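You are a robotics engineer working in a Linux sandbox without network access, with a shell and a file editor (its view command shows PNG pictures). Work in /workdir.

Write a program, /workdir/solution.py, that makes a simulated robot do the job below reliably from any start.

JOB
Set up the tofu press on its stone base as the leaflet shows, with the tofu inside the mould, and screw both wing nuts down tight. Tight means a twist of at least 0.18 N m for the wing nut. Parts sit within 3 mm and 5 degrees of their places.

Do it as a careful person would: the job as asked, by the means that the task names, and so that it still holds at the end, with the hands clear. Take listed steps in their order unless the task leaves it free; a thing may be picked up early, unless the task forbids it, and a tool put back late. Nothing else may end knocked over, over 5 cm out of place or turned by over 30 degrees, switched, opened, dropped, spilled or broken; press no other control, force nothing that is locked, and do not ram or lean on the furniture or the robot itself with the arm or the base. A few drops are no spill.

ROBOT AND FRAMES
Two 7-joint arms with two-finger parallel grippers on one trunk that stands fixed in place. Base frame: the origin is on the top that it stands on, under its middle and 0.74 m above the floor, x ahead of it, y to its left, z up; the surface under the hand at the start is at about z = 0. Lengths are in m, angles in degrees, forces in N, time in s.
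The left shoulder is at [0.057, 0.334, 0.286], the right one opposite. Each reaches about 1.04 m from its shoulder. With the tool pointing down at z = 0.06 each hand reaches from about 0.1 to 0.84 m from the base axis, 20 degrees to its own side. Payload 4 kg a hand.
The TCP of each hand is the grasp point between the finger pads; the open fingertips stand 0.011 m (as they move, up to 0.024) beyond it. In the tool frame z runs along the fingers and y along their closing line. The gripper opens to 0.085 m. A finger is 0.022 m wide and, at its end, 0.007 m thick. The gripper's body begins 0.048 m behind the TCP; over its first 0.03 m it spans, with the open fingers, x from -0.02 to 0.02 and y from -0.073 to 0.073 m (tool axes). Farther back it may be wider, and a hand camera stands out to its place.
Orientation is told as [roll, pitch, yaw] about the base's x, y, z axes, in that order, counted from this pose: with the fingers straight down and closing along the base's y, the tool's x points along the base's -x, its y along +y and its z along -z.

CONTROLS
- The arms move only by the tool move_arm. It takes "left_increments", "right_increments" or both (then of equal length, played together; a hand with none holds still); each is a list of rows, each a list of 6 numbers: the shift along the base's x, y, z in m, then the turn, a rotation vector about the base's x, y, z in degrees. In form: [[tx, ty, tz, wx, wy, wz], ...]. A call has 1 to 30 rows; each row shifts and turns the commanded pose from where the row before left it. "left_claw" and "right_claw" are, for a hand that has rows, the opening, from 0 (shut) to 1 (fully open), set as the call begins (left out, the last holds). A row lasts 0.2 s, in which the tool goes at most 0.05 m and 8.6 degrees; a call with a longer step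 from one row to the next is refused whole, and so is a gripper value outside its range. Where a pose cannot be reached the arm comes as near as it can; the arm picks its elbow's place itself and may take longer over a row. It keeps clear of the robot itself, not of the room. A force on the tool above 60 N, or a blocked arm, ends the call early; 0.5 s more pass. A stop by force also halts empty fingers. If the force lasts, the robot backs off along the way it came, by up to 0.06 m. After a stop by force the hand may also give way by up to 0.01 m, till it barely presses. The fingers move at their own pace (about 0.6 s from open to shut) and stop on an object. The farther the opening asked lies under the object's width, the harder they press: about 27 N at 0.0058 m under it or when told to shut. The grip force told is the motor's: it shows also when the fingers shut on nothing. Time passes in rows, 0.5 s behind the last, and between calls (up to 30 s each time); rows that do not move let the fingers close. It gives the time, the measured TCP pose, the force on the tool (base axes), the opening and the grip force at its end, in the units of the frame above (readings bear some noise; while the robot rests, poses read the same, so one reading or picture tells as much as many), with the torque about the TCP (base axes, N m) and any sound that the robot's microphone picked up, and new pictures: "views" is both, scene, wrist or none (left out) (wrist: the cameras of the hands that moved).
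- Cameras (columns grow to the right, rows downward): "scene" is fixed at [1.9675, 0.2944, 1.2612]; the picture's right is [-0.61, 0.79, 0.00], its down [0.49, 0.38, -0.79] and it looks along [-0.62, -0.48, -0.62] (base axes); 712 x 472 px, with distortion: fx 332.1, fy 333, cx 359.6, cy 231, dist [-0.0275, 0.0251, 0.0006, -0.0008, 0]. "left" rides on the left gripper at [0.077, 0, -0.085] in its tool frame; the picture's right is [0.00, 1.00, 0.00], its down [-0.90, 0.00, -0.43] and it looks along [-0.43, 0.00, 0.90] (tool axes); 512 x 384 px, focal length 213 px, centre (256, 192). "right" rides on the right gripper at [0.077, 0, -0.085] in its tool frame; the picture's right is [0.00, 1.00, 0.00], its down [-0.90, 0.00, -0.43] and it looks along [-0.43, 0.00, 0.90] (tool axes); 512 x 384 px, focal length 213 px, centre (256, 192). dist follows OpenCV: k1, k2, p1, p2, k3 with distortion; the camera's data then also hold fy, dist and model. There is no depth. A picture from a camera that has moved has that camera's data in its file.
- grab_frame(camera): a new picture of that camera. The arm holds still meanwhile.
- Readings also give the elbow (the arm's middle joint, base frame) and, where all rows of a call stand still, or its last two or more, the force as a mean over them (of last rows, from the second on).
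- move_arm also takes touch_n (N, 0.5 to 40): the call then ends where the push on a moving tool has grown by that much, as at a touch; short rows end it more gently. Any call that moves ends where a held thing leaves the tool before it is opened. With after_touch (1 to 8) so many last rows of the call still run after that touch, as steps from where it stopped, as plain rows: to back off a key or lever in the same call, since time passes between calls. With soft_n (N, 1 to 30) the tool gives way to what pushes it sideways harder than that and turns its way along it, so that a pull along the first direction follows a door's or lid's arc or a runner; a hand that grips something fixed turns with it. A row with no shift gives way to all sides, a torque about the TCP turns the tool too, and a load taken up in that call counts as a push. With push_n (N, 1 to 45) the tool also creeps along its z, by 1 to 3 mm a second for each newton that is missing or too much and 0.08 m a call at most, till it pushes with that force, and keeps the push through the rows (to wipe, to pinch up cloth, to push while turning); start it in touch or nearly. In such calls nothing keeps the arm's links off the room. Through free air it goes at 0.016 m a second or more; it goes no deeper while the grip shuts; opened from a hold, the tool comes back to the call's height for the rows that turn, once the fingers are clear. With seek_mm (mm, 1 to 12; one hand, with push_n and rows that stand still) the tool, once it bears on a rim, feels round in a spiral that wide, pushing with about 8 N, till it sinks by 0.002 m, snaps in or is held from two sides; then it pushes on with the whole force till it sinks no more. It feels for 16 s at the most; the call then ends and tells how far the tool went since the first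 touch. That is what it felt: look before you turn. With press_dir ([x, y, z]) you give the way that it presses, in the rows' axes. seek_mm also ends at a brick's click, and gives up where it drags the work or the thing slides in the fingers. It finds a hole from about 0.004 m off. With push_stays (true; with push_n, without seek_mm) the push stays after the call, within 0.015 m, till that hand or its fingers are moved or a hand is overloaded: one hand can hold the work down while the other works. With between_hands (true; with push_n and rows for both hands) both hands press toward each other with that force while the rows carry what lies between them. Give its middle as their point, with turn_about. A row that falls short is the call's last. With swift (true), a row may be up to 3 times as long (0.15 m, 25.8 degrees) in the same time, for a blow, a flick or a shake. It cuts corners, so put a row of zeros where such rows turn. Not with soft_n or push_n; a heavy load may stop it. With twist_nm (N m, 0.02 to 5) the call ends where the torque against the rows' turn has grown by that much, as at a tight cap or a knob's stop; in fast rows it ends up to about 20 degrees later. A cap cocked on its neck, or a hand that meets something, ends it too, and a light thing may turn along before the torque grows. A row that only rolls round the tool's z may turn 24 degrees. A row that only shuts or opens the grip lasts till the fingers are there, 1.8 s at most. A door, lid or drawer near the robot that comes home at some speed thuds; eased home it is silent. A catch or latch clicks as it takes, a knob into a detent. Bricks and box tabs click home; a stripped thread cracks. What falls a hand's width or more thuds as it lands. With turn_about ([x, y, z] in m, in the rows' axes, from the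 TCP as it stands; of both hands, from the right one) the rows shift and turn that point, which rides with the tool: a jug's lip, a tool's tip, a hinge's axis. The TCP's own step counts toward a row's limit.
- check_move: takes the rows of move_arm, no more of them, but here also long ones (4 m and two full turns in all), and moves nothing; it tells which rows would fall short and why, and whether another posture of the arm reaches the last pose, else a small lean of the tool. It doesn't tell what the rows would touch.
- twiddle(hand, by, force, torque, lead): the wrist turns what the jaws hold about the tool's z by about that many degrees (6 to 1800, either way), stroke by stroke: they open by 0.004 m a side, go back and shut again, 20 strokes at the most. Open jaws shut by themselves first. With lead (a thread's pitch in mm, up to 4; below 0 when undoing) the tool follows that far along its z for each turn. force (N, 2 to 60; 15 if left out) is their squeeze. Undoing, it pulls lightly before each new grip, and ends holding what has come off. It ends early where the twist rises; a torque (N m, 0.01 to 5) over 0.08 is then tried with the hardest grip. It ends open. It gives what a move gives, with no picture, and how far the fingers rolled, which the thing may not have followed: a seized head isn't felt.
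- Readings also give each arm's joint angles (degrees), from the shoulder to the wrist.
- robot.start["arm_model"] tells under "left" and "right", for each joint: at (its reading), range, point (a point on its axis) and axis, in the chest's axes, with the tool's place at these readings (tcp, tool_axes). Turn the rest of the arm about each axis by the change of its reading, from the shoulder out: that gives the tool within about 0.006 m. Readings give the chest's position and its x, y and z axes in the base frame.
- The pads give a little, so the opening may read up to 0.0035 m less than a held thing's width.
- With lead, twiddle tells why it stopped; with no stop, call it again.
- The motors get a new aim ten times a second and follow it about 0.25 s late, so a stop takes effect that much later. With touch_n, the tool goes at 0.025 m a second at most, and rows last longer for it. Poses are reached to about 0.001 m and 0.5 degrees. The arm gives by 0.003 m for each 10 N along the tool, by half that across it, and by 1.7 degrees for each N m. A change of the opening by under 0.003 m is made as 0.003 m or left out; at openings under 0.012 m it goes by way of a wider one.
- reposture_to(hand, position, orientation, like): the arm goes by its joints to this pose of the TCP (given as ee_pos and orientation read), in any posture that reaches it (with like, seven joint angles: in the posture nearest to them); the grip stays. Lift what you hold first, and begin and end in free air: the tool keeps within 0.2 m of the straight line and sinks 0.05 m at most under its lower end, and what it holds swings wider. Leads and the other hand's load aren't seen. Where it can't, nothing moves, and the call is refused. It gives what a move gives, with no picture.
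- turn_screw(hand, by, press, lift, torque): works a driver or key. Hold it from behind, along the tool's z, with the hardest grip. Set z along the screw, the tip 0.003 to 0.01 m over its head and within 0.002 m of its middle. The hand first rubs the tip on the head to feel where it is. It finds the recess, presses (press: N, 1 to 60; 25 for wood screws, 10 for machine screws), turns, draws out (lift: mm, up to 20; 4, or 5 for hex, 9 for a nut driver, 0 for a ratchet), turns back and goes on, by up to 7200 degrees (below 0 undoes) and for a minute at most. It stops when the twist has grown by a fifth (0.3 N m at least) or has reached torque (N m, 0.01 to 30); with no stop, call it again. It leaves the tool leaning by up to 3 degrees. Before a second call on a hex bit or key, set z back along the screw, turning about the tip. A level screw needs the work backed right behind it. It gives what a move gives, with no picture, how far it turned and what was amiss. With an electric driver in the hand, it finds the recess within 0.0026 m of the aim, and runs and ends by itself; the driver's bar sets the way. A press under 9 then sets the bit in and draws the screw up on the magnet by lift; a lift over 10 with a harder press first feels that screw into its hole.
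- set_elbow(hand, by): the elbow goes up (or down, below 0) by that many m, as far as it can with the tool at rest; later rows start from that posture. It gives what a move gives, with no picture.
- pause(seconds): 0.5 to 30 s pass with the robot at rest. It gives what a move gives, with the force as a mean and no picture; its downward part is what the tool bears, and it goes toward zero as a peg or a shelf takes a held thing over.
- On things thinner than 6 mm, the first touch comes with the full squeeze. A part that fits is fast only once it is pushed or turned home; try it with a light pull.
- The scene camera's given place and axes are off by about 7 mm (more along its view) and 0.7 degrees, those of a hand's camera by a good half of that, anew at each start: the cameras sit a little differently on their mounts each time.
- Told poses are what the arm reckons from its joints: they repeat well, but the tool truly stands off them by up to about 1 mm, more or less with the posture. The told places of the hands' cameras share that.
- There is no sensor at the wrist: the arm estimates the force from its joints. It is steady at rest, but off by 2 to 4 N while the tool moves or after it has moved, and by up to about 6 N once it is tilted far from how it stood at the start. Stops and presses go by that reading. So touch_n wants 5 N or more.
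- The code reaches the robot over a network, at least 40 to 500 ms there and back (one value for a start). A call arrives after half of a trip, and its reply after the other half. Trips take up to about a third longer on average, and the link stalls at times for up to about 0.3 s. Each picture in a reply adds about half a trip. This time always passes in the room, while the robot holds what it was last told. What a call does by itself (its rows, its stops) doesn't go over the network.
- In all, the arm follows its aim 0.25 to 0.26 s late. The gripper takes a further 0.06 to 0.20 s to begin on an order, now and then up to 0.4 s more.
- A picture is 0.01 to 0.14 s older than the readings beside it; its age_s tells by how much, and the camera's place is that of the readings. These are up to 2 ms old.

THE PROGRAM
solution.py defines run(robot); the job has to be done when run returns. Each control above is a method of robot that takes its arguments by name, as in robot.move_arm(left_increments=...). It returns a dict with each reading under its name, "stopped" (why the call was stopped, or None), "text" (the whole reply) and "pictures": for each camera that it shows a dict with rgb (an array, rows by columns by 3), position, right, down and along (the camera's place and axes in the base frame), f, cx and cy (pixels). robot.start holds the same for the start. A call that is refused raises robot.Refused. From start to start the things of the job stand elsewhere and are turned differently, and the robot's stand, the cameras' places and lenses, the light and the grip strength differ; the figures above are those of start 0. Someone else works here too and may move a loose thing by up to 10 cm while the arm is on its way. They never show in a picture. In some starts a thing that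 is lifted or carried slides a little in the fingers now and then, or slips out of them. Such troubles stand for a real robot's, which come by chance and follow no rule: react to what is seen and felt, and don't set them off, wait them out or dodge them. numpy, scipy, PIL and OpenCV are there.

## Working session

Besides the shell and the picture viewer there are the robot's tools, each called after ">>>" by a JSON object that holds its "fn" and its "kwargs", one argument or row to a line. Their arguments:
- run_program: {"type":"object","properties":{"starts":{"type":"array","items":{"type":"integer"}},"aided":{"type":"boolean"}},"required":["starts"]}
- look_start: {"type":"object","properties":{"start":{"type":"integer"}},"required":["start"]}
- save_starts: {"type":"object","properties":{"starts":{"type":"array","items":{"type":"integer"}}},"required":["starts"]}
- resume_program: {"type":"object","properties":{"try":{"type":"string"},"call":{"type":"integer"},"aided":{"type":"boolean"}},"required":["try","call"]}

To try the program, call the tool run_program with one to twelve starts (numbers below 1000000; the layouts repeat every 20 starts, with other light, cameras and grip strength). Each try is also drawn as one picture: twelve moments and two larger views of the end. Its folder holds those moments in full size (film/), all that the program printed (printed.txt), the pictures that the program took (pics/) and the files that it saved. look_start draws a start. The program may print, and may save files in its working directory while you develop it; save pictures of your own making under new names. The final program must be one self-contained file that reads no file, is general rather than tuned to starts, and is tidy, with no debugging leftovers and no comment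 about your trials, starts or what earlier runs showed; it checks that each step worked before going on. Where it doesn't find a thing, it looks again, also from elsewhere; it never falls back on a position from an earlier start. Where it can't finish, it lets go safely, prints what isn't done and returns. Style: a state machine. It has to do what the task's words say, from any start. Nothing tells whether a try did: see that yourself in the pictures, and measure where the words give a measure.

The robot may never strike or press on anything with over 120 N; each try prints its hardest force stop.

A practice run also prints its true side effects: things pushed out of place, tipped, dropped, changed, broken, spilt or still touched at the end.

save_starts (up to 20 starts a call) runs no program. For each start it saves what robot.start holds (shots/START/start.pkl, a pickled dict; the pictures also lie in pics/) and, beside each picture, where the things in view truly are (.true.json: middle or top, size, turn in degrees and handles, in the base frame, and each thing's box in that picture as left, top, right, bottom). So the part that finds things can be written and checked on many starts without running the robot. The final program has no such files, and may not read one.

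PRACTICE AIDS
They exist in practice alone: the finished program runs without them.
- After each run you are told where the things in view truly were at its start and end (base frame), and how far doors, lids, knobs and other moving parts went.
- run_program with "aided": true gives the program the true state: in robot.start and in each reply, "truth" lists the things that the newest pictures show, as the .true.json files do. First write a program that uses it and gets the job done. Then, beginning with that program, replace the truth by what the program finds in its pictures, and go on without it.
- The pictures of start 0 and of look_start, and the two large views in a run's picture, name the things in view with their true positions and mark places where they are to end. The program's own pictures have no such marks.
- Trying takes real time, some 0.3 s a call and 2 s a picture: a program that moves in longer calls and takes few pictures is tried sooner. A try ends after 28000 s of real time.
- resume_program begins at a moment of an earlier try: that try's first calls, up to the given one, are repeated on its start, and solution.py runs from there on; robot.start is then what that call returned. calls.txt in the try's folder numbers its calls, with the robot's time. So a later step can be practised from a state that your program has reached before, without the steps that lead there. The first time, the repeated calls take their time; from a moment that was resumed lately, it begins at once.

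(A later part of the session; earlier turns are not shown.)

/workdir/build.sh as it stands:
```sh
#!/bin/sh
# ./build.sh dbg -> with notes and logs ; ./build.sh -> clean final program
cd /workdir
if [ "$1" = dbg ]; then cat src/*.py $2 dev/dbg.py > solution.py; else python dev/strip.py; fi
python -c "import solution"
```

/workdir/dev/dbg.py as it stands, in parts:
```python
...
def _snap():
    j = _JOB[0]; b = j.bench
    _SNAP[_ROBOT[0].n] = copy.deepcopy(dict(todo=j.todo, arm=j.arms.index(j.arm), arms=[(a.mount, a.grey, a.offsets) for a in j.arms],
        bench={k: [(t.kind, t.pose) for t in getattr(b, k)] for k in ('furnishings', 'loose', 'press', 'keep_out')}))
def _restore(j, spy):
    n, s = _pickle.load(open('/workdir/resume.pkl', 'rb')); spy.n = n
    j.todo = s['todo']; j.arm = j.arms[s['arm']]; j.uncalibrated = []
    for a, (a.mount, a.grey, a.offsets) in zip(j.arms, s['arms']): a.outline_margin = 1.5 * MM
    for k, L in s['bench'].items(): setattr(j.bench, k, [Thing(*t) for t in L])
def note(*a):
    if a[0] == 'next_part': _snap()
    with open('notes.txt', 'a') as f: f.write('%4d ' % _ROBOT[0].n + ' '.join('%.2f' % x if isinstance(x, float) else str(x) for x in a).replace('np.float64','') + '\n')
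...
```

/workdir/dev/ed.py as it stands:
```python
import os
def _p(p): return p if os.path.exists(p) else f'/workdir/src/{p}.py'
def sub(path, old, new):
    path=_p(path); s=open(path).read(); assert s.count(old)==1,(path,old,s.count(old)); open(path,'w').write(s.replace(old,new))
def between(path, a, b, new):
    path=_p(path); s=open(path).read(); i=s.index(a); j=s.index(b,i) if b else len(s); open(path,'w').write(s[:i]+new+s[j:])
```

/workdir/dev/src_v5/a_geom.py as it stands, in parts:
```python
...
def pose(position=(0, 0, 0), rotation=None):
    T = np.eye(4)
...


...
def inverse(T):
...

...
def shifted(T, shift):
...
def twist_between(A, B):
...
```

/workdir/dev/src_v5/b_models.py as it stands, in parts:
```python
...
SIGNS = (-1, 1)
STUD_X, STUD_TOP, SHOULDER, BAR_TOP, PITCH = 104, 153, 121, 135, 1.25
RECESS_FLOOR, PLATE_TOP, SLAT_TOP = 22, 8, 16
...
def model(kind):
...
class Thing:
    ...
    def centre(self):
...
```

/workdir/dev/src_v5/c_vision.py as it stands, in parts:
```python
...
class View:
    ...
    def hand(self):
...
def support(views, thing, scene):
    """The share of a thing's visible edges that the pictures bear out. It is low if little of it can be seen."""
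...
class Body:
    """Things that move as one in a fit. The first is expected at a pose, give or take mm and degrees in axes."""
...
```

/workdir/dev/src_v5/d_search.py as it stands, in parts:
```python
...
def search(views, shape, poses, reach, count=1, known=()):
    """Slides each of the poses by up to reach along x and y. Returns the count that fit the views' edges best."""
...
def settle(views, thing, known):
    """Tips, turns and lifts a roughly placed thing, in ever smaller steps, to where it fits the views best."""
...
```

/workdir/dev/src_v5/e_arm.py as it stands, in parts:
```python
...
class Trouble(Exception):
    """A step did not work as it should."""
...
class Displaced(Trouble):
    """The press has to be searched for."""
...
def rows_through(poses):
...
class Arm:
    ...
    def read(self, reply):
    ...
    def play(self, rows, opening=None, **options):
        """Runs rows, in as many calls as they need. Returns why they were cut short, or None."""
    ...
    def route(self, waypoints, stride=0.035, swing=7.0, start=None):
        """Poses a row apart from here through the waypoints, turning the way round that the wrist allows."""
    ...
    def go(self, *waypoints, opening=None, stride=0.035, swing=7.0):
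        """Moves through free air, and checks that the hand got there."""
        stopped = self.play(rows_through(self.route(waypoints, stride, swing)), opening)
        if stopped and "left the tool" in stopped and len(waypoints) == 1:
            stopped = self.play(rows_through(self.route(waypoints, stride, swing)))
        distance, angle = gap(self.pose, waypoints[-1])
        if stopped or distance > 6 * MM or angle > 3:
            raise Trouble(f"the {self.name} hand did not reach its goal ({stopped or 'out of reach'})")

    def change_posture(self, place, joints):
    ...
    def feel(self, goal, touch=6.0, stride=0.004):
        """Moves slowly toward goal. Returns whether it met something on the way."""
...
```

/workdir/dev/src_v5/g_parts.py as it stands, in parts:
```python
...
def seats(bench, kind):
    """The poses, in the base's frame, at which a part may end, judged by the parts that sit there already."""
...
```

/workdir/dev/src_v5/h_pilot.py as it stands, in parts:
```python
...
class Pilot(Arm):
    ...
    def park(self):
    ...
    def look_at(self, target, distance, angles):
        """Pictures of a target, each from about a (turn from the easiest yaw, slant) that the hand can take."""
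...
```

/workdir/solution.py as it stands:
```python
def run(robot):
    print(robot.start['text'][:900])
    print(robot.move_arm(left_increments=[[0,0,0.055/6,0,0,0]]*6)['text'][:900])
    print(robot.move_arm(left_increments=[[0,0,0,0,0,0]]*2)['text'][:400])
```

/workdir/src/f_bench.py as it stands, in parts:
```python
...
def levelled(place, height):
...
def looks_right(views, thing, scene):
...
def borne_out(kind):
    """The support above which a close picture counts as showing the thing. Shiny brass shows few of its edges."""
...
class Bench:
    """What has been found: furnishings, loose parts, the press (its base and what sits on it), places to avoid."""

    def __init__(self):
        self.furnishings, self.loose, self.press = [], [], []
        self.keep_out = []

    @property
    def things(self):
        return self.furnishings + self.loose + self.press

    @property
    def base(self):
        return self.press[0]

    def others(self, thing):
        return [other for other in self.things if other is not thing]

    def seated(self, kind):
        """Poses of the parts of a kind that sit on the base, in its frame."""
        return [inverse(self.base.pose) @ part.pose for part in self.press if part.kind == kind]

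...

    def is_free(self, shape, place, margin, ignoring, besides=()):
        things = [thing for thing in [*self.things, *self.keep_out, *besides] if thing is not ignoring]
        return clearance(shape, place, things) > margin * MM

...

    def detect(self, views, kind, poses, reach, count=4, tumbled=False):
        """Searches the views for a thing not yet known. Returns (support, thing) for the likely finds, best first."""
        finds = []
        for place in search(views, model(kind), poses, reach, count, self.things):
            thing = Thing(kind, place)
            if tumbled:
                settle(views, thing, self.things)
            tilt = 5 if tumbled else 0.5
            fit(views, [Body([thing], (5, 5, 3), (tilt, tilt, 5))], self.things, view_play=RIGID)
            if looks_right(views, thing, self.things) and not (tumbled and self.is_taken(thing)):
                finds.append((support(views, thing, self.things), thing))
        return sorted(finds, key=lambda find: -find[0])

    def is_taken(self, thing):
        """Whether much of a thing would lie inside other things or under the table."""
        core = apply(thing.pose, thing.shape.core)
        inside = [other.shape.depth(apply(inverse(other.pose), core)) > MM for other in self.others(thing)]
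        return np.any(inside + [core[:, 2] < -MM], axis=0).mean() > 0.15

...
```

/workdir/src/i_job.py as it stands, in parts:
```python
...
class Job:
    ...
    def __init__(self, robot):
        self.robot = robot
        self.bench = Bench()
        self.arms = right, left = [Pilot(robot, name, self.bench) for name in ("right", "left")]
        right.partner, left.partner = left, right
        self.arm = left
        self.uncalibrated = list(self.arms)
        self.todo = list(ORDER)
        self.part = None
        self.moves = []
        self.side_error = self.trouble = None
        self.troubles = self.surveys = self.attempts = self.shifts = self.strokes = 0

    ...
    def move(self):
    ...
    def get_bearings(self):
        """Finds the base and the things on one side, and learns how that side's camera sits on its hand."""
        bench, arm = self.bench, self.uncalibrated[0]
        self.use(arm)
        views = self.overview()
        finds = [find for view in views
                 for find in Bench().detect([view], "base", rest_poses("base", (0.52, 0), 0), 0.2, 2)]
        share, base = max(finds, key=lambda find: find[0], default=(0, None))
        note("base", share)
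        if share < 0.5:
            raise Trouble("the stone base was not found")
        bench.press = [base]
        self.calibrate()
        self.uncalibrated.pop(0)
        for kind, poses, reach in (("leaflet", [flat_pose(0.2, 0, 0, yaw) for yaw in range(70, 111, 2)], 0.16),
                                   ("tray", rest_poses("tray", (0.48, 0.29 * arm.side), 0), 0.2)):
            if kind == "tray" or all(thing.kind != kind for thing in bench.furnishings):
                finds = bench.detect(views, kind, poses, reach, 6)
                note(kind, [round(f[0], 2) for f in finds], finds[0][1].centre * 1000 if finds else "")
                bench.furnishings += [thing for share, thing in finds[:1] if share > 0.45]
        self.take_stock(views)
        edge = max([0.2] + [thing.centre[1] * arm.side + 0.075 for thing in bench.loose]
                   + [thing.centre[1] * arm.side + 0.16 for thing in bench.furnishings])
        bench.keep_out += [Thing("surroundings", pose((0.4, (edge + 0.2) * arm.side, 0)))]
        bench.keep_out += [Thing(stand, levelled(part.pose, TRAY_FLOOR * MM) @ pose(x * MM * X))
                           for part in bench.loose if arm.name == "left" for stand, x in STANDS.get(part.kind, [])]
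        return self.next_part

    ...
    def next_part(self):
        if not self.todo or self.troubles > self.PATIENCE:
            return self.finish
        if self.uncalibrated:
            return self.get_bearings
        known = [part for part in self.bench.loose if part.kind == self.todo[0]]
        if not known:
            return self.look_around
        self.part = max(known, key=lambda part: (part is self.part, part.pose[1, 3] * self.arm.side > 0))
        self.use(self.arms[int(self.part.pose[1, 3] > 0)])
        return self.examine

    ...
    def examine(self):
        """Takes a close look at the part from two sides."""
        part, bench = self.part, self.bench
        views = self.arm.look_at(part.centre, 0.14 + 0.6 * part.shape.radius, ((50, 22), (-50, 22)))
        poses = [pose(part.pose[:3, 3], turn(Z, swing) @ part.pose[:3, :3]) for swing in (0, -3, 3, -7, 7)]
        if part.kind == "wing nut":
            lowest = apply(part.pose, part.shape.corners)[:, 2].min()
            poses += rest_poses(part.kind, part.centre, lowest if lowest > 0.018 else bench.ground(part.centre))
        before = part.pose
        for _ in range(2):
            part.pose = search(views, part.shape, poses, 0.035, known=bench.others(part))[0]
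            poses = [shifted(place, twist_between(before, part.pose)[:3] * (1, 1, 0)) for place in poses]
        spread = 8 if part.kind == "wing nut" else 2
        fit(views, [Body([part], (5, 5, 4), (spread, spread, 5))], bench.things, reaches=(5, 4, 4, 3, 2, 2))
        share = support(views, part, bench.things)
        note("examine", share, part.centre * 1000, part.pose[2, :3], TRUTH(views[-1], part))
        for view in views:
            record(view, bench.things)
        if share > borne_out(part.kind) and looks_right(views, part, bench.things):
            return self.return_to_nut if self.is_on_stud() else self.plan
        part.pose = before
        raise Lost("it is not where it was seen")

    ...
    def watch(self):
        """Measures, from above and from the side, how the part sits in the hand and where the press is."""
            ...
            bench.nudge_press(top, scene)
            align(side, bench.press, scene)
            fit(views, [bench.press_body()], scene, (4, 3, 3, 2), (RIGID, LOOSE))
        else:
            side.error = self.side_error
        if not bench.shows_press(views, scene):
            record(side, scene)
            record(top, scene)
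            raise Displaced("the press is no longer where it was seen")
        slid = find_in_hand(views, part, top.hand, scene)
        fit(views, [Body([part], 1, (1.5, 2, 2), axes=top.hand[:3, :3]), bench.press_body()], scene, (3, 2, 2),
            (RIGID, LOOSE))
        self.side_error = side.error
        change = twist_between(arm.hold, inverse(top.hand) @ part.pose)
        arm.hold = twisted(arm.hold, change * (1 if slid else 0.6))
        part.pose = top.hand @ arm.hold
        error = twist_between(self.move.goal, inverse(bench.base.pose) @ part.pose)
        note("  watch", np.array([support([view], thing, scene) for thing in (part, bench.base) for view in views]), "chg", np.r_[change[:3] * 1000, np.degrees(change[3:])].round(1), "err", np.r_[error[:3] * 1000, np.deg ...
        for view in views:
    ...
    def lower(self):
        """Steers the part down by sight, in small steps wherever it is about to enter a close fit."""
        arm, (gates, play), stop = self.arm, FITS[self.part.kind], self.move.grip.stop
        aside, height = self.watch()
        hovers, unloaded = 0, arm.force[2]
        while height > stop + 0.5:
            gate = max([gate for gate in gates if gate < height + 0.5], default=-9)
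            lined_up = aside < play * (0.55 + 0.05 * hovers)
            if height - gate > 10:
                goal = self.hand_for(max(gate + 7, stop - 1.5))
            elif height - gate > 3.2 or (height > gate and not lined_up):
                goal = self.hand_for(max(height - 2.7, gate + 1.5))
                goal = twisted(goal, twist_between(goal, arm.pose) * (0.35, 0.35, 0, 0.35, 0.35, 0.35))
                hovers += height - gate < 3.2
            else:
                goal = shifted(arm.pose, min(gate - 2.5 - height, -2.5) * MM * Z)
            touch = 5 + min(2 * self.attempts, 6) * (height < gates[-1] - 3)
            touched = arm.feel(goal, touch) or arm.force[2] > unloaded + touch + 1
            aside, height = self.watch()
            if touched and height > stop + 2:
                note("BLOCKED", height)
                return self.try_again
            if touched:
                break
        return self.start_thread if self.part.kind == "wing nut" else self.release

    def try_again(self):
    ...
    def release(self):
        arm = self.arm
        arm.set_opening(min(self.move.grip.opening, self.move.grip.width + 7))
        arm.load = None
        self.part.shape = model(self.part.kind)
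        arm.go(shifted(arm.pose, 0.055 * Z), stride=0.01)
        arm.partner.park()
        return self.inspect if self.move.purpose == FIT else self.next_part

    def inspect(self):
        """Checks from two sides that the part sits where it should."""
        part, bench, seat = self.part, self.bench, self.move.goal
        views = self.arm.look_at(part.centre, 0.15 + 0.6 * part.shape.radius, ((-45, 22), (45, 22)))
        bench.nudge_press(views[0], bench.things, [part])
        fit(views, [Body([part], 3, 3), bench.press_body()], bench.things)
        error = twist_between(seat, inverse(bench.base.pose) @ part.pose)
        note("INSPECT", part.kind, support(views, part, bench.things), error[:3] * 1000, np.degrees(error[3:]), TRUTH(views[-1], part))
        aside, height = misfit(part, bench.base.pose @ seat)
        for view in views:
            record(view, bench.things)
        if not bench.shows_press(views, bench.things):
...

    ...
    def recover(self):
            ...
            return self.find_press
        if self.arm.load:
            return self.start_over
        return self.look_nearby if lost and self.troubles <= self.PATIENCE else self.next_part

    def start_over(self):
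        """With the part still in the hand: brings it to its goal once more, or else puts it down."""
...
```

```bash
cd /workdir && cat > /tmp/e.py <<'E'
exec(open('/workdir/dev/ed.py').read())
sub('b_models','STUD_X, STUD_TOP, SHOULDER, BAR_TOP, PITCH = 104, 153, 121, 135, 1.25','STUD_X, STUD_TOP, SHOULDER, BAR_TOP = 104, 153, 121, 135')
sub('e_arm','''        if stopped and "left the tool" in stopped and len(waypoints) == 1:
            stopped = self.play(rows_through(self.route(waypoints, stride, swing)))
        distance, angle = gap(self.pose, waypoints[-1])
        if stopped or distance > 6 * MM or angle > 3:
            raise Trouble(f"the {self.name} hand did not reach its goal ({stopped or 'out of reach'})")
''','''        if ("left the tool" in stopped and len(waypoints) == 1) if stopped else not self.is_at(waypoints[-1]):
            stopped = self.play(rows_through(self.route(waypoints[-1:], stride, swing)))
        if stopped or not self.is_at(waypoints[-1]):
            raise Trouble(f"the {self.name} hand did not reach its goal ({stopped or 'out of reach'})")

    def is_at(self, place):
        distance, angle = gap(self.pose, place)
        return distance < 6 * MM and angle < 3
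''')
sub('e_arm','"""Moves through free air, and checks that the hand got there."""','"""Moves through free air, and checks that the hand got there. It makes up once for what is missing."""')
sub('f_bench','''        self.keep_out = []
''','''        self.surroundings = {side: Thing("surroundings", pose((0.4, 0.65 * side, 0))) for side in SIGNS}
        self.stands = []
''')
sub('f_bench','''    @property
    def base(self):
''','''    @property
    def keep_out(self):
        return [*self.surroundings.values(), *self.stands]

    @property
    def base(self):
''')
sub('f_bench','''    def is_free(self''','''    def make_room(self, thing):
        """Takes the table to be clear as far to the side as a thing lies, with room for a hand."""
        side = 1 if thing.centre[1] > 0 else -1
        zone, edge = self.surroundings[side], abs(thing.centre[1]) + (0.16 if thing.kind == "tray" else 0.08)
        zone.pose = pose((0.4, max(abs(zone.pose[1, 3]), edge + 0.2) * side, 0))

    def is_free(self''')
sub('f_bench','pose((0.4, 0.65 * side, 0))','pose((0.4, 0.6 * side, 0))')
between('f_bench','    def detect(','    def is_taken','''    def detect(self, views, kind, poses, reach, count=4, tumbled=False):
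        """Searches the views for a thing not yet known. Returns (support, thing) for the likely finds, best first."""
        things = [Thing(kind, place) for place in search(views, model(kind), poses, reach, count, self.things)]
        for thing in things if tumbled else []:
            settle(views, thing, self.things)
        return self.weigh(views, things, tumbled)

    def weigh(self, views, things, tumbled):
        """Fits roughly placed things to the views. Returns (support, thing) for those that may be so, best first."""
        finds, tilt = [], 5 if tumbled else 0.5
        for thing in things:
            fit(views, [Body([thing], (5, 5, 3), (tilt, tilt, 5))], self.things, view_play=RIGID)
            if looks_right(views, thing, self.things) and not (tumbled and self.is_taken(thing)):
                finds.append((support(views, thing, self.things), thing))
        return sorted(finds, key=lambda find: -find[0])

''')
sub('f_bench','''        finds = []
        for ground in (0.005''','''        finds = self.weigh(views, [Thing(kind, self.base.pose @ seat) for seat in seats(self, kind)[:4]], True)
        for ground in (0.005''')
sub('i_job','''        edge = max([0.2] + [thing.centre[1] * arm.side + 0.075 for thing in bench.loose]
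                   + [thing.centre[1] * arm.side + 0.16 for thing in bench.furnishings])
        bench.keep_out += [Thing("surroundings", pose((0.4, (edge + 0.2) * arm.side, 0)))]
        bench.keep_out += [Thing(stand, levelled(part.pose, TRAY_FLOOR * MM) @ pose(x * MM * X))
                           for part in bench.loose if arm.name == "left" for stand, x in STANDS.get(part.kind, [])]
''','''        for thing in bench.things:
            bench.make_room(thing)
        bench.stands = [Thing(stand, levelled(part.pose, TRAY_FLOOR * MM) @ pose(x * MM * X))
                        for part in bench.loose for stand, x in STANDS.get(part.kind, [])]
''')
sub('i_job','''        known = [part for''','''        if self.placed is not None:
            return self.inspect
        known = [part for''')
sub('i_job','self.side_error = self.trouble = None','self.side_error = self.placed = self.trouble = None')
between('i_job','        before = part.pose\n        for _ in range(2):','        note("examine"','''        before, spread, fits = part.pose, 8 if part.kind == "wing nut" else 2, []
        nearby = search(views, part.shape, poses, 0.035, 2, bench.others(part))
        poses = [shifted(place, twist_between(before, nearby[0])[:3] * (1, 1, 0)) for place in poses]
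        for part.pose in [before, *nearby, *search(views, part.shape, poses, 0.035, 1, bench.others(part))]:
            fit(views, [Body([part], (5, 5, 4), (spread, spread, 5))], bench.things, reaches=(5, 4, 4, 3, 2, 2))
            fits.append((support(views, part, bench.things), part.pose))
        share, part.pose = max(fits, key=lambda option: option[0])
''')
sub('i_job','''        views = self.arm.look_at(part.centre, 0.14 + 0.6''','''        bench.make_room(part)
        views = self.arm.look_at(part.centre, 0.14 + 0.6''')
sub('i_job','''            touched = arm.feel(goal, touch) or arm.force[2] > unloaded + touch + 1
            aside, height = self.watch()
            if touched and height > stop + 2:
                note("BLOCKED", height)
                return self.try_again
            if touched:
                break
''','''            touched = arm.feel(goal, touch)
            aside, height = self.watch()
            borne = arm.force[2] - unloaded
            if height < stop + 2 and (touched or borne > 4):
                break
            if touched or borne > touch + 1:
                note("BLOCKED", height)
                return self.try_again
''')
sub('i_job','''        self.part.shape = model(self.part.kind)
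        arm.go(shifted(arm.pose, 0.055 * Z), stride=0.01)
        arm.partner.park()
        return self.inspect if self.move.purpose == FIT else self.next_part
''','''        self.part.shape = model(self.part.kind)
        if self.move.purpose == FIT:
            self.placed = inverse(self.bench.base.pose) @ self.part.pose
        arm.go(shifted(arm.pose, 0.055 * Z), stride=0.01)
        return self.next_part
''')
sub('i_job','''        part, bench, seat = self.part, self.bench, self.move.goal
''','''        part, bench, seat = self.part, self.bench, self.move.goal
        self.use(self.arm)
        part.pose = bench.base.pose @ self.placed
''')
sub('i_job','''            raise Displaced("the press is no longer where it was seen")
        if support(views, part, bench.things) < borne_out(part.kind) - 0.1''','''            raise Displaced("the press is no longer where it was seen")
        self.placed = None
        if support(views, part, bench.things) < borne_out(part.kind) - 0.1''')
E
python /tmp/e.py && sed -i "s/'loose', 'press', 'keep_out')}/'loose', 'press', 'stands')}/; s/if a\[0\] == 'next_part': _snap()/if a[0] == 'next_part' and _JOB[0].placed is None: _snap()/; s/    for k, L in s\['bench'\].items(): setattr(j.bench, k, \[Thing(\*t) for t in L\])/    for k, L in s['bench'].items(): setattr(j.bench, k.replace('keep_out','stands'), [Thing(*t) for t in L if t[0] != 'surroundings'])\n    for t in j.bench.things: j.bench.make_room(t)/" dev/dbg.py && grep -n "keep_out" dev/*.py src/*.py | cut -c1-150; ./build.sh dbg
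```

```text
dev/all.py:13:        if k in STANDS: b.keep_out+=[Thing(st,flat_pose(*c[:2],.005,t['yaw'])@pose(x*MM*X)) for st,x in STANDS[k]]
dev/all.py:21:        b.keep_out+=[Thing("surroundings", pose((0.4, (edge + 0.2) * side, 0)))]
dev/dbg.py:15:    for k, L in s['bench'].items(): setattr(j.bench, k.replace('keep_out','stands'), [Thing(*t) for t in L if t[0] != 'surroundings'])
dev/t5.py:15:        if k in STANDS: b.keep_out+=[Thing(st,flat_pose(*c[:2],.005,t['yaw'])@pose(x*MM*X)) for st,x in STANDS[k]]
src/f_bench.py:82:    def keep_out(self):
src/f_bench.py:109:        things = [thing for thing in [*self.things, *self.keep_out, *besides] if thing is not ignoring]
src/f_bench.py:114:        edges = np.vstack([apply(thing.pose, thing.shape.points) for thing in self.others(part) + self.keep_out])
```

```bash
cd /workdir && cat > /tmp/e.py <<'E'
exec(open('/workdir/dev/ed.py').read())
sub('i_job','''        if self.arm.load:
            return self.start_over
''','''        if self.arm.load:
            return self.start_over
        if self.placed is not None:
            self.arm = self.arm.partner
''')
E
python /tmp/e.py; ./build.sh dbg; ls resume.pkl
```

```text
ls: cannot access 'resume.pkl': No such file or directory
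```

>>> {"fn": "run_program", "kwargs": {
  "starts": [16,26,40,41,62,64,65,67],
  "aided": true
}}

```text
start 16: the program ran to its end; ended at 1170 s after 514 calls; force stops 0; side effects: tofu curd broken; picture: runs/037_start16/film.png
truly, at the start (base frame, m): stone press base middle [0.467, 0.01, 0.076], turned -156.0 degrees; drain board middle [0.567, -0.27, 0.019], turned 91.0 degrees; block of tofu middle [0.456, -0.321, 0.023], turned 91.0 degrees; pressing board middle [0.375, -0.323, 0.024], turned 91.0 degrees; round pressure block middle [0.451, -0.202, 0.023], turned 91.0 degrees; press crossbar middle [0.494, 0.41, 0.02], turned -15.0 degrees; long mould board middle [0.49, 0.28, 0.035], turned 90.0 degrees; short mould board middle [0.59, 0.28, 0.035], turned 90.0 degrees; long mould board middle [0.44, 0.28, 0.035], turned 90.0 degrees; short mould board middle [0.54, 0.28, 0.035], turned 90.0 degrees; wing nut middle [0.343, -0.218, 0.014], turned -180.0 degrees; wing nut middle [0.358, 0.304, 0.014], turned -104.0 degrees; mould board tray middle [0.475, 0.315, 0.009], turned 90.0 degrees; tofu press leaflet middle [0.192, 0.02, 0.133], turned 88.0 degrees; tofu tray middle [0.487, -0.271, 0.007], turned 91.0 degrees
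truly, at the end (base frame, m): stone press base middle [0.467, 0.01, 0.076], turned -156.0 degrees; drain board middle [0.467, 0.009, 0.036], turned 24.0 degrees; block of tofu middle [0.457, -0.227, 0.042], turned 79.0 degrees; pressing board middle [0.376, -0.323, 0.024], turned 91.0 degrees; round pressure block middle [0.461, -0.167, 0.023], turned 99.0 degrees; press crossbar middle [0.494, 0.41, 0.02], turned -15.0 degrees; long mould board middle [0.49, 0.28, 0.035], turned 90.0 degrees; short mould board middle [0.59, 0.28, 0.035], turned 90.0 degrees; long mould board middle [0.44, 0.28, 0.035], turned 90.0 degrees; short mould board middle [0.54, 0.28, 0.035], turned 90.0 degrees; wing nut middle [0.345, -0.218, 0.014], turned -178.0 degrees; wing nut middle [0.358, 0.304, 0.014], turned -104.0 degrees; patchwork cloth middle [0.27, 0.583, 0.024], its own corners [[0.267, 0.595, 0.006], [0.3, 0.699, 0.006], [0.241, 0.546, 0.031], [0.302, 0.53, 0.014]], 15% lying open; flat bamboo basket middle [0.295, 0.595, 0.018], turned 90.0 degrees; mould board tray middle [0.475, 0.315, 0.009], turned 90.0 degrees; tofu tray middle [0.487, -0.271, 0.007], turned 91.0 degrees
87 drain board: the press is no longer where it was seen
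111 drain board: the press is no longer where it was seen
115 drain board: the right hand did not reach its goal (stopped in row 27 (right hand): the held thing left the tool; the commanded pose is now the measured one)
150 drain board: the press is no longer where it was seen
173 drain board: the press is no longer where it was seen
203 drain board: the press is no longer where it was seen
228 drain board: the press is no longer where it was seen
291 tofu: it slipped out of the fingers
318 tofu: it slipped out of the fingers
346 tofu: it slipped out of the fingers
376 tofu: it is not where it was seen
401 tofu: it slipped out of the fingers
429 tofu: it slipped out of the fingers
459 tofu: it is not where it was seen
484 tofu: it is not where it was seen
510 tofu: it slipped out of the fingers
514 Not done: tofu, long board, long board, short board, short board, pressing board, block, crossbar, wing nut, wing nut.

start 26: the program ran to its end; ended at 1730 s after 983 calls; force stops 0; side effects: none; picture: runs/037_start26/film.png
truly, at the start (base frame, m): stone press base middle [0.468, -0.025, 0.076], turned -92.0 degrees; drain board middle [0.569, -0.316, 0.019], turned 95.0 degrees; block of tofu middle [0.462, -0.375, 0.023], turned 95.0 degrees; pressing board middle [0.381, -0.382, 0.024], turned 95.0 degrees; round pressure block middle [0.467, -0.262, 0.023], turned 90.0 degrees; press crossbar middle [0.547, 0.369, 0.02], turned -175.0 degrees; long mould board middle [0.49, 0.23, 0.035], turned 90.0 degrees; short mould board middle [0.59, 0.23, 0.035], turned 90.0 degrees; long mould board middle [0.44, 0.23, 0.035], turned 90.0 degrees; short mould board middle [0.54, 0.23, 0.035], turned 90.0 degrees; wing nut middle [0.346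, -0.295, 0.014], turned 165.0 degrees; wing nut middle [0.383, 0.167, 0.014], turned -30.0 degrees; mould board tray middle [0.475, 0.265, 0.009], turned 90.0 degrees; tofu press leaflet middle [0.199, -0.037, 0.133], turned 89.0 degrees; tofu tray middle [0.49, -0.323, 0.007], turned 95.0 degrees
truly, at the end (base frame, m): stone press base middle [0.468, -0.025, 0.076], turned -92.0 degrees; drain board middle [0.468, -0.025, 0.036], turned 88.0 degrees; pressing board middle [0.468, -0.025, 0.093], turned 88.0 degrees; round pressure block middle [0.468, -0.025, 0.102], turned 119.0 degrees; press crossbar middle [0.468, -0.025, 0.127], turned 88.0 degrees; long mould board middle [0.502, -0.026, 0.06], turned 88.0 degrees; short mould board middle [0.465, -0.08, 0.06], turned 179.0 degrees; long mould board middle [0.434, -0.023, 0.06], turned 88.0 degrees; short mould board middle [0.47, 0.031, 0.06], turned 178.0 degrees; wing nut middle [0.472, 0.079, 0.146], turned 66.0 degrees; wing nut middle [0.464, -0.128, 0.146], turned -179.0 degrees; patchwork cloth middle [0.271, 0.533, 0.024], its own corners [[0.268, 0.545, 0.006], [0.3, 0.649, 0.006], [0.241, 0.496, 0.031], [0.302, 0.48, 0.014]], 15% lying open; flat bamboo basket middle [0.295, 0.545, 0.018], turned 90.0 degrees; tofu tray middle [0.49, -0.323, 0.007], turned 95.0 degrees; mould board tray middle [0.475, 0.265, 0.009], turned 90.0 degrees
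983 The press is set up and both nuts are tight.

start 40: the program ran to its end; ended at 1661 s after 988 calls; force stops 0; side effects: none; picture: runs/037_start40/film.png
truly, at the start (base frame, m): stone press base middle [0.471, 0.059, 0.076], turned -20.0 degrees; drain board middle [0.558, -0.219, 0.019], turned 88.0 degrees; block of tofu middle [0.444, -0.264, 0.023], turned 88.0 degrees; pressing board middle [0.363, -0.261, 0.024], turned 88.0 degrees; round pressure block middle [0.446, -0.144, 0.023], turned 88.0 degrees; press crossbar middle [0.474, 0.45, 0.02], turned -180.0 degrees; long mould board middle [0.489, 0.33, 0.035], turned 90.0 degrees; short mould board middle [0.589, 0.33, 0.035], turned 90.0 degrees; long mould board middle [0.439, 0.33, 0.035], turned 90.0 degrees; short mould board middle [0.539, 0.33, 0.035], turned 90.0 degrees; wing nut middle [0.378, -0.116, 0.014], turned 25.0 degrees; wing nut middle [0.342, 0.364, 0.014], turned -170.0 degrees; mould board tray middle [0.474, 0.365, 0.009], turned 90.0 degrees; tofu press leaflet middle [0.184, -0.015, 0.133], turned 93.0 degrees; tofu tray middle [0.478, -0.216, 0.007], turned 88.0 degrees; patchwork cloth middle [0.271, 0.633, 0.024], its own corners [[0.268, 0.645, 0.006], [0.3, 0.749, 0.006], [0.241, 0.596, 0.031], [0.302, 0.58, 0.014]], 15% lying open
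truly, at the end (base frame, m): stone press base middle [0.471, 0.059, 0.076], turned -20.0 degrees; drain board middle [0.471, 0.06, 0.036], turned -20.0 degrees; pressing board middle [0.471, 0.06, 0.093], turned 159.0 degrees; round pressure block middle [0.471, 0.06, 0.102], turned 76.0 degrees; press crossbar middle [0.471, 0.059, 0.127], turned 159.0 degrees; long mould board middle [0.459, 0.028, 0.06], turned 159.0 degrees; short mould board middle [0.523, 0.04, 0.06], turned 70.0 degrees; long mould board middle [0.483, 0.091, 0.06], turned 159.0 degrees; short mould board middle [0.42, 0.079, 0.06], turned 70.0 degrees; wing nut middle [0.569, 0.023, 0.146], turned 2.0 degrees; wing nut middle [0.374, 0.095, 0.146], turned 164.0 degrees; tofu tray middle [0.478, -0.216, 0.007], turned 88.0 degrees; mould board tray middle [0.474, 0.365, 0.009], turned 90.0 degrees; patchwork cloth middle [0.271, 0.633, 0.024], its own corners [[0.268, 0.645, 0.006], [0.3, 0.749, 0.006], [0.241, 0.596, 0.031], [0.302, 0.58, 0.014]], 15% lying open; flat bamboo basket middle [0.295, 0.645, 0.018], turned 90.0 degrees
457 pressing board: it is not where it was seen
988 The press is set up and both nuts are tight.

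start 41: the program ran to its end; ended at 1867 s after 1018 calls; force stops 0; side effects: none; picture: runs/037_start41/film.png
truly, at the start (base frame, m): stone press base middle [0.501, 0.011, 0.076], turned 166.0 degrees; drain board middle [0.622, -0.267, 0.019], turned 93.0 degrees; block of tofu middle [0.513, -0.323, 0.023], turned 93.0 degrees; pressing board middle [0.432, -0.327, 0.024], turned 93.0 degrees; round pressure block middle [0.317, -0.356, 0.018], turned 30.0 degrees; press crossbar middle [0.525, 0.4, 0.02], turned -180.0 degrees; long mould board middle [0.54, 0.28, 0.035], turned 90.0 degrees; short mould board middle [0.64, 0.28, 0.035], turned 90.0 degrees; long mould board middle [0.49, 0.28, 0.035], turned 90.0 degrees; short mould board middle [0.59, 0.28, 0.035], turned 90.0 degrees; wing nut middle [0.413, -0.171, 0.014], turned 108.0 degrees; wing nut middle [0.442, 0.32, 0.014], turned 24.0 degrees; mould board tray middle [0.525, 0.315, 0.009], turned 90.0 degrees; tofu press leaflet middle [0.233, 0.017, 0.133], turned 91.0 degrees; tofu tray middle [0.542, -0.271, 0.007], turned 93.0 degrees; patchwork cloth middle [0.32, 0.583, 0.024], its own corners [[0.317, 0.595, 0.006], [0.35, 0.699, 0.006], [0.291, 0.547, 0.031], [0.352, 0.53, 0.014]], 15% lying open
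truly, at the end (base frame, m): stone press base middle [0.502, 0.011, 0.076], turned 166.0 degrees; drain board middle [0.502, 0.01, 0.036], turned 166.0 degrees; pressing board middle [0.502, 0.009, 0.093], turned 166.0 degrees; round pressure block middle [0.502, 0.009, 0.102], turned 11.0 degrees; press crossbar middle [0.503, 0.01, 0.127], turned 166.0 degrees; long mould board middle [0.511, 0.042, 0.06], turned 166.0 degrees; short mould board middle [0.449, 0.023, 0.06], turned 76.0 degrees; long mould board middle [0.495, -0.024, 0.06], turned 166.0 degrees; short mould board middle [0.557, -0.004, 0.06], turned 77.0 degrees; wing nut middle [0.401, 0.035, 0.146], turned 57.0 degrees; wing nut middle [0.603, -0.014, 0.146], turned -33.0 degrees; patchwork cloth middle [0.32, 0.583, 0.024], its own corners [[0.317, 0.595, 0.006], [0.35, 0.699, 0.006], [0.291, 0.547, 0.031], [0.352, 0.53, 0.014]], 15% lying open; flat bamboo basket middle [0.345, 0.595, 0.018], turned 90.0 degrees; mould board tray middle [0.525, 0.315, 0.009], turned 90.0 degrees; tofu tray middle [0.542, -0.271, 0.007], turned 93.0 degrees
1018 The press is set up and both nuts are tight.

start 62: the program ran to its end; ended at 1992 s after 1033 calls; force stops 0; side effects: none; picture: runs/037_start62/film.png
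truly, at the start (base frame, m): stone press base middle [0.501, 0.053, 0.076], turned 171.0 degrees; drain board middle [0.579, -0.257, 0.019], turned 91.0 degrees; block of tofu middle [0.468, -0.309, 0.023], turned 91.0 degrees; pressing board middle [0.287, -0.287, 0.019], turned 132.0 degrees; round pressure block middle [0.479, -0.182, 0.023], turned 123.0 degrees; press crossbar middle [0.475, 0.45, 0.02], turned -180.0 degrees; long mould board middle [0.49, 0.33, 0.035], turned 90.0 degrees; short mould board middle [0.59, 0.33, 0.035], turned 90.0 degrees; long mould board middle [0.44, 0.33, 0.035], turned 90.0 degrees; short mould board middle [0.54, 0.33, 0.035], turned 90.0 degrees; wing nut middle [0.354, -0.16, 0.014], turned 177.0 degrees; wing nut middle [0.403, 0.335, 0.014], turned 67.0 degrees; mould board tray middle [0.475, 0.365, 0.009], turned 90.0 degrees; tofu tray middle [0.499, -0.259, 0.007], turned 91.0 degrees; tofu press leaflet middle [0.186, 0.041, 0.133], turned 91.0 degrees
truly, at the end (base frame, m): stone press base middle [0.501, 0.053, 0.076], turned 171.0 degrees; drain board middle [0.5, 0.052, 0.036], turned -9.0 degrees; pressing board middle [0.5, 0.052, 0.093], turned -9.0 degrees; round pressure block middle [0.5, 0.053, 0.102], turned 114.0 degrees; press crossbar middle [0.5, 0.052, 0.127], turned 171.0 degrees; long mould board middle [0.494, 0.018, 0.06], turned 171.0 degrees; short mould board middle [0.555, 0.042, 0.06], turned 81.0 degrees; long mould board middle [0.505, 0.085, 0.06], turned 171.0 degrees; short mould board middle [0.446, 0.06, 0.06], turned 81.0 degrees; wing nut middle [0.603, 0.036, 0.146], turned 172.0 degrees; wing nut middle [0.398, 0.07, 0.146], turned 53.0 degrees; mould board tray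 middle [0.475, 0.365, 0.009], turned 90.0 degrees; patchwork cloth middle [0.27, 0.633, 0.024], its own corners [[0.267, 0.645, 0.006], [0.3, 0.749, 0.006], [0.241, 0.596, 0.031], [0.301, 0.58, 0.014]], 15% lying open; flat bamboo basket middle [0.295, 0.645, 0.018], turned 90.0 degrees; tofu tray middle [0.499, -0.259, 0.007], turned 91.0 degrees
469 pressing board: the right hand did not reach its goal (stopped in row 25 (right hand): the held thing left the tool; the commanded pose is now the measured one)
836 wing nut: the right hand did not reach its goal (stopped in row 12 (right hand): the held thing left the tool; the commanded pose is now the measured one)
1033 The press is set up and both nuts are tight.

start 64: the program ran to its end; ended at 1500 s after 858 calls; force stops 0; side effects: none; picture: runs/037_start64/film.png
truly, at the start (base frame, m): stone press base middle [0.513, -0.023, 0.076], turned 168.0 degrees; drain board middle [0.57, -0.319, 0.019], turned 92.0 degrees; block of tofu middle [0.459, -0.372, 0.023], turned 92.0 degrees; pressing board middle [0.378, -0.374, 0.024], turned 92.0 degrees; round pressure block middle [0.453, -0.252, 0.023], turned 92.0 degrees; press crossbar middle [0.475, 0.35, 0.02], turned -180.0 degrees; long mould board middle [0.49, 0.23, 0.035], turned 90.0 degrees; short mould board middle [0.59, 0.23, 0.035], turned 90.0 degrees; long mould board middle [0.44, 0.23, 0.035], turned 90.0 degrees; short mould board middle [0.54, 0.23, 0.035], turned 90.0 degrees; wing nut middle [0.258, -0.3, 0.009], turned -87.0 degrees; wing nut middle [0.34, 0.159, 0.014], turned 29.0 degrees; mould board tray middle [0.475, 0.265, 0.009], turned 90.0 degrees; tofu press leaflet middle [0.184, 0.001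, 0.133], turned 93.0 degrees; tofu tray middle [0.49, -0.321, 0.007], turned 92.0 degrees
truly, at the end (base frame, m): stone press base middle [0.513, -0.023, 0.076], turned 168.0 degrees; drain board middle [0.512, -0.024, 0.036], turned 168.0 degrees; pressing board middle [0.512, -0.024, 0.093], turned 168.0 degrees; round pressure block middle [0.512, -0.023, 0.102], turned 77.0 degrees; press crossbar middle [0.513, -0.024, 0.128], turned 168.0 degrees; long mould board middle [0.505, -0.057, 0.06], turned 168.0 degrees; short mould board middle [0.458, -0.013, 0.06], turned 78.0 degrees; long mould board middle [0.519, 0.009, 0.06], turned 168.0 degrees; short mould board middle [0.566, -0.036, 0.06], turned 78.0 degrees; wing nut middle [0.234, -0.357, 0.009], turned -102.0 degrees; wing nut middle [0.615, -0.045, 0.146], turned 9.0 degrees; patchwork cloth middle [0.271, 0.533, 0.024], its own corners [[0.268, 0.545, 0.006], [0.3, 0.649, 0.006], [0.241, 0.496, 0.031], [0.302, 0.48, 0.014]], 15% lying open; flat bamboo basket middle [0.295, 0.545, 0.018], turned 90.0 degrees; tofu tray middle [0.49, -0.321, 0.007], turned 92.0 degrees; mould board tray middle [0.475, 0.265, 0.009], turned 90.0 degrees
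808 wing nut: no grip is free
814 wing nut: no grip is free
820 wing nut: no grip is free
826 wing nut: no grip is free
832 wing nut: no grip is free
838 wing nut: no grip is free
844 wing nut: no grip is free
850 wing nut: no grip is free
856 wing nut: no grip is free
858 Not done: wing nut.

start 65: the program ran to its end; ended at 1660 s after 986 calls; force stops 0; side effects: none; picture: runs/037_start65/film.png
truly, at the start (base frame, m): stone press base middle [0.512, 0.013, 0.076], turned -166.0 degrees; drain board middle [0.603, -0.258, 0.019], turned 102.0 degrees; block of tofu middle [0.504, -0.33, 0.023], turned 102.0 degrees; pressing board middle [0.296, -0.265, 0.019], turned -168.0 degrees; round pressure block middle [0.476, -0.214, 0.023], turned 102.0 degrees; press crossbar middle [0.525, 0.4, 0.02], turned -180.0 degrees; long mould board middle [0.54, 0.28, 0.035], turned 90.0 degrees; short mould board middle [0.64, 0.28, 0.035], turned 90.0 degrees; long mould board middle [0.49, 0.28, 0.035], turned 90.0 degrees; short mould board middle [0.59, 0.28, 0.035], turned 90.0 degrees; wing nut middle [0.407, -0.197, 0.014], turned 117.0 degrees; wing nut middle [0.298, 0.286, 0.009], turned 40.0 degrees; mould board tray middle [0.525, 0.315, 0.009], turned 90.0 degrees; tofu press leaflet middle [0.24, 0.02, 0.133], turned 90.0 degrees; tofu tray middle [0.525, -0.275, 0.007], turned 102.0 degrees; patchwork cloth middle [0.32, 0.583, 0.024], its own corners [[0.317, 0.595, 0.006], [0.35, 0.699, 0.006], [0.291, 0.547, 0.031], [0.352, 0.53, 0.014]], 15% lying open
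truly, at the end (base frame, m): stone press base middle [0.512, 0.013, 0.076], turned -166.0 degrees; drain board middle [0.512, 0.012, 0.036], turned -166.0 degrees; pressing board middle [0.512, 0.013, 0.092], turned -166.0 degrees; round pressure block middle [0.511, 0.013, 0.102], turned 110.0 degrees; press crossbar middle [0.513, 0.013, 0.127], turned -166.0 degrees; long mould board middle [0.504, 0.046, 0.06], turned -166.0 degrees; short mould board middle [0.459, -0.001, 0.06], turned 104.0 degrees; long mould board middle [0.52, -0.021, 0.06], turned -166.0 degrees; short mould board middle [0.565, 0.026, 0.06], turned 104.0 degrees; wing nut middle [0.613, 0.037, 0.146], turned 85.0 degrees; wing nut middle [0.411, -0.012, 0.146], turned 25.0 degrees; patchwork cloth middle [0.32, 0.583, 0.024], its own corners [[0.317, 0.595, 0.006], [0.35, 0.699, 0.006], [0.291, 0.547, 0.031], [0.352, 0.53, 0.014]], 15% lying open; flat bamboo basket middle [0.345, 0.595, 0.018], turned 90.0 degrees; mould board tray middle [0.525, 0.315, 0.009], turned 90.0 degrees; tofu tray middle [0.525, -0.275, 0.007], turned 102.0 degrees
71 drain board: the fingers met something
986 The press is set up and both nuts are tight.

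start 67: the program ran to its end; ended at 2291 s after 1262 calls; force stops 0; side effects: none; picture: runs/037_start67/film.png
truly, at the start (base frame, m): stone press base middle [0.515, 0.017, 0.076], turned -36.0 degrees; drain board middle [0.618, -0.279, 0.019], turned 94.0 degrees; block of tofu middle [0.509, -0.336, 0.023], turned 94.0 degrees; pressing board middle [0.428, -0.342, 0.024], turned 94.0 degrees; round pressure block middle [0.515, -0.207, 0.023], turned 121.0 degrees; press crossbar middle [0.525, 0.4, 0.02], turned -180.0 degrees; long mould board middle [0.54, 0.28, 0.035], turned 90.0 degrees; short mould board middle [0.64, 0.28, 0.035], turned 90.0 degrees; long mould board middle [0.49, 0.28, 0.035], turned 90.0 degrees; short mould board middle [0.59, 0.28, 0.035], turned 90.0 degrees; wing nut middle [0.39, -0.189, 0.014], turned 100.0 degrees; wing nut middle [0.436, 0.211, 0.014], turned -141.0 degrees; mould board tray middle [0.525, 0.315, 0.009], turned 90.0 degrees; tofu press leaflet middle [0.248, -0.018, 0.133], turned 91.0 degrees; tofu tray middle [0.538, -0.284, 0.007], turned 94.0 degrees; patchwork cloth middle [0.321, 0.583, 0.024], its own corners [[0.318, 0.595, 0.006], [0.35, 0.699, 0.006], [0.291, 0.546, 0.031], [0.352, 0.53, 0.014]], 15% lying open
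truly, at the end (base frame, m): stone press base middle [0.515, 0.016, 0.076], turned -36.0 degrees; drain board middle [0.515, 0.016, 0.036], turned 144.0 degrees; block of tofu middle [0.516, 0.016, 0.056], turned 144.0 degrees; pressing board middle [0.515, 0.017, 0.093], turned 144.0 degrees; round pressure block middle [0.515, 0.017, 0.102], turned 144.0 degrees; press crossbar middle [0.516, 0.016, 0.127], turned 144.0 degrees; long mould board middle [0.495, -0.012, 0.06], turned 143.0 degrees; short mould board middle [0.471, 0.048, 0.06], turned 54.0 degrees; long mould board middle [0.535, 0.043, 0.06], turned 143.0 degrees; short mould board middle [0.559, -0.017, 0.06], turned -126.0 degrees; wing nut middle [0.431, 0.077, 0.146], turned 56.0 degrees; wing nut middle [0.599, -0.045, 0.146], turned -179.0 degrees; patchwork cloth middle [0.321, 0.583, 0.024], its own corners [[0.318, 0.595, 0.006], [0.35, 0.699, 0.006], [0.291, 0.546, 0.031], [0.352, 0.53, 0.014]], 15% lying open; flat bamboo basket middle [0.345, 0.595, 0.018], turned 90.0 degrees; mould board tray middle [0.497, 0.316, 0.009], turned 91.0 degrees; tofu tray middle [0.538, -0.284, 0.007], turned 94.0 degrees
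178 long board: it slipped out of the fingers
321 short board: the left hand did not reach its goal (stopped in row 5 (left hand): the held thing left the tool; the commanded pose is now the measured one)
374 short board: the left arm finds no way to its goal
387 short board: the fingers did not close on it
395 short board: it is not where it was seen
410 short board: it is not where it was seen
432 short board: the fingers did not close on it
445 short board: the fingers met something
459 short board: the fingers met something
549 short board: it is not where it was seen
762 crossbar: the left hand did not reach its goal (stopped in row 6 (left hand): the held thing left the tool; the commanded pose is now the measured one)
1262 The press is set up and both nuts are tight.
```

```bash
cd /workdir && ./n 037_start16 80 135 "stray|stroke|twists|next_part|recover|lower" | cut -c1-150; echo ...; ./n 037_start16 245 350 "stray|stroke|twists|next_part|recover|lower" | cut -c1-150;  S=2 python dev/show.py 037_start16 83 84 86 87
```

```text
 82 spot [458 68 142] [0.13 -0.74 -0.66]
 84 slides [0.35 0.44 0.3 0.24]
 84 watch [0.81 0.24 0.34 0.16] chg [-0.5 -0.1 0.3 -0.4 -0.2 -0.2] err [1.6 -1.5 27.7 -0.6 0.3 0.8] F -2 T[0 1 0]/1
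 87 PRINT drain board: the press is no longer where it was seen
 87 find_press drain board
 101 carry drain board
 106 spot [428 91 114] [0.1 -0.75 -0.65]
 108 slides [0.2 0.48 0.24 0.24]
 108 watch [0.81 0.26 0.37 0.15] chg [-0.1 0.9 10.9 -1.9 -0. -0.1] err [3.4 -2.1 17.6 -1.9 -0.5 1.] F -3 T[0 1 0]/2
 111 PRINT drain board: the press is no longer where it was seen
 111 find_press drain board
 115 stop: stopped in row 27 (right hand): the held thing left the tool; the commanded pose is now the measured one
 115 SOUND heard: thud
 115 PRINT drain board: the right hand did not reach its goal (stopped in row 27 (right hand): the held thing left the tool; the commanded pose is now
 117 look_nearby drain board
 126 examine drain board
 132 examine 0.76 [317.71 -257.55 30.17] [0.06 -0.22 0.97] T[0 1 0]/13
 132 plan drain board
 132 plan [('right', 'fit', 2.0, 53, [466, 8, 22])]
 132 pick drain board
...
 248 spot [391 143 262] [0.28 -0.49 -0.82]
 250 watch [0.79 0.74 0.3 0.68] chg [0.1 0.1 -0. 0. 0.1 0.1] err [1.8 -1. 28.6 0. -0.1 0.9] F -2 T[0 1 0]/0
 253 watch [0.8 0.77 0.38 0.64] chg [0. 0. 0. 0.1 0. 0.] err [-0.2 0.3 12.6 -0.1 -0.1 -0.2] F -2 T[0 0 0]/0
 256 watch [0.8 0.78 0.35 0.64] chg [0. 0. -0. 0. 0. 0.] err [-0.4 -0. 10. -0.1 -0.1 -0.2] F -1 T[0 1 -1]/0
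 259 watch [0.81 0.7 0.35 0.66] chg [0. 0. -0. 0. 0. -0.] err [0.1 0.1 7.5 0.2 0.2 0.2] F -3 T[0 0 0]/0
 262 watch [0.79 0.77 0.36 0.65] chg [0. 0.1 -0. 0. 0. -0.] err [0.4 -0.1 3.1 0.2 0.2 0.3] F -2 T[0 0 -1]/0
 265 watch [0.77 0.76 0.37 0.66] chg [-0.1 -0. 0. 0. -0.1 -0.] err [-0.1 -0.2 -0.1 -0.1 0.1 -0.1] F 0 T[0 1 0]/0
 265 release drain board
 267 inspect drain board
 276 INSPECT drain board 0.80 [-0.72 -0.27 -0.32] [-0.1 -0.05 -0.04] T[0 1 0]/0
 276 examine tofu
 282 examine 0.85 [455.85 -322.13 23.4] [0. 0. 1.] T[0 1 0]/0
 282 plan tofu
 282 plan [('right', 'fit', 0, 71, [466, 7, 38])]
 282 pick tofu
 289 pick 0.83 [0.26 0.03 0.37] 46.30 2.70 [-0.8 0.3 1.5] T[1 1 -1]/0
 291 carry tofu
 291 PRINT tofu: it slipped out of the fingers
 293 look_nearby tofu
 302 examine tofu
 308 examine 0.73 [456.47 -321.98 21.89] [-0.01 0.1 1.] T[0 1 1]/0
 308 plan tofu
 308 plan [('right', 'fit', 0, 71, [466, 7, 38])]
 308 pick tofu
 315 pick 0.52 [-0.4 -0.38 1.56] 40.70 19.80 [-0.9 1.1 0.6] T[0 1 1]/0
 317 stop: stopped in row 1 (right hand): the held thing left the tool; the commanded pose is now the measured one
 318 carry tofu
 318 PRINT tofu: it slipped out of the fingers
 320 look_nearby tofu
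 329 examine tofu
 335 examine 0.59 [459.46 -321.65 23.14] [-0.01 0. 1.] T[-2 1 0]/0
 335 plan tofu
 335 plan [('right', 'fit', 0, 71, [466, 7, 38])]
 335 pick tofu
 342 pick 0.57 [0.27 -1.18 0.85] 45.60 1.30 [-0.9 1.2 -0.1] T[-2 1 0]/0
 344 carry tofu
 346 PRINT tofu: it slipped out of the fingers
 348 look_nearby tofu
```

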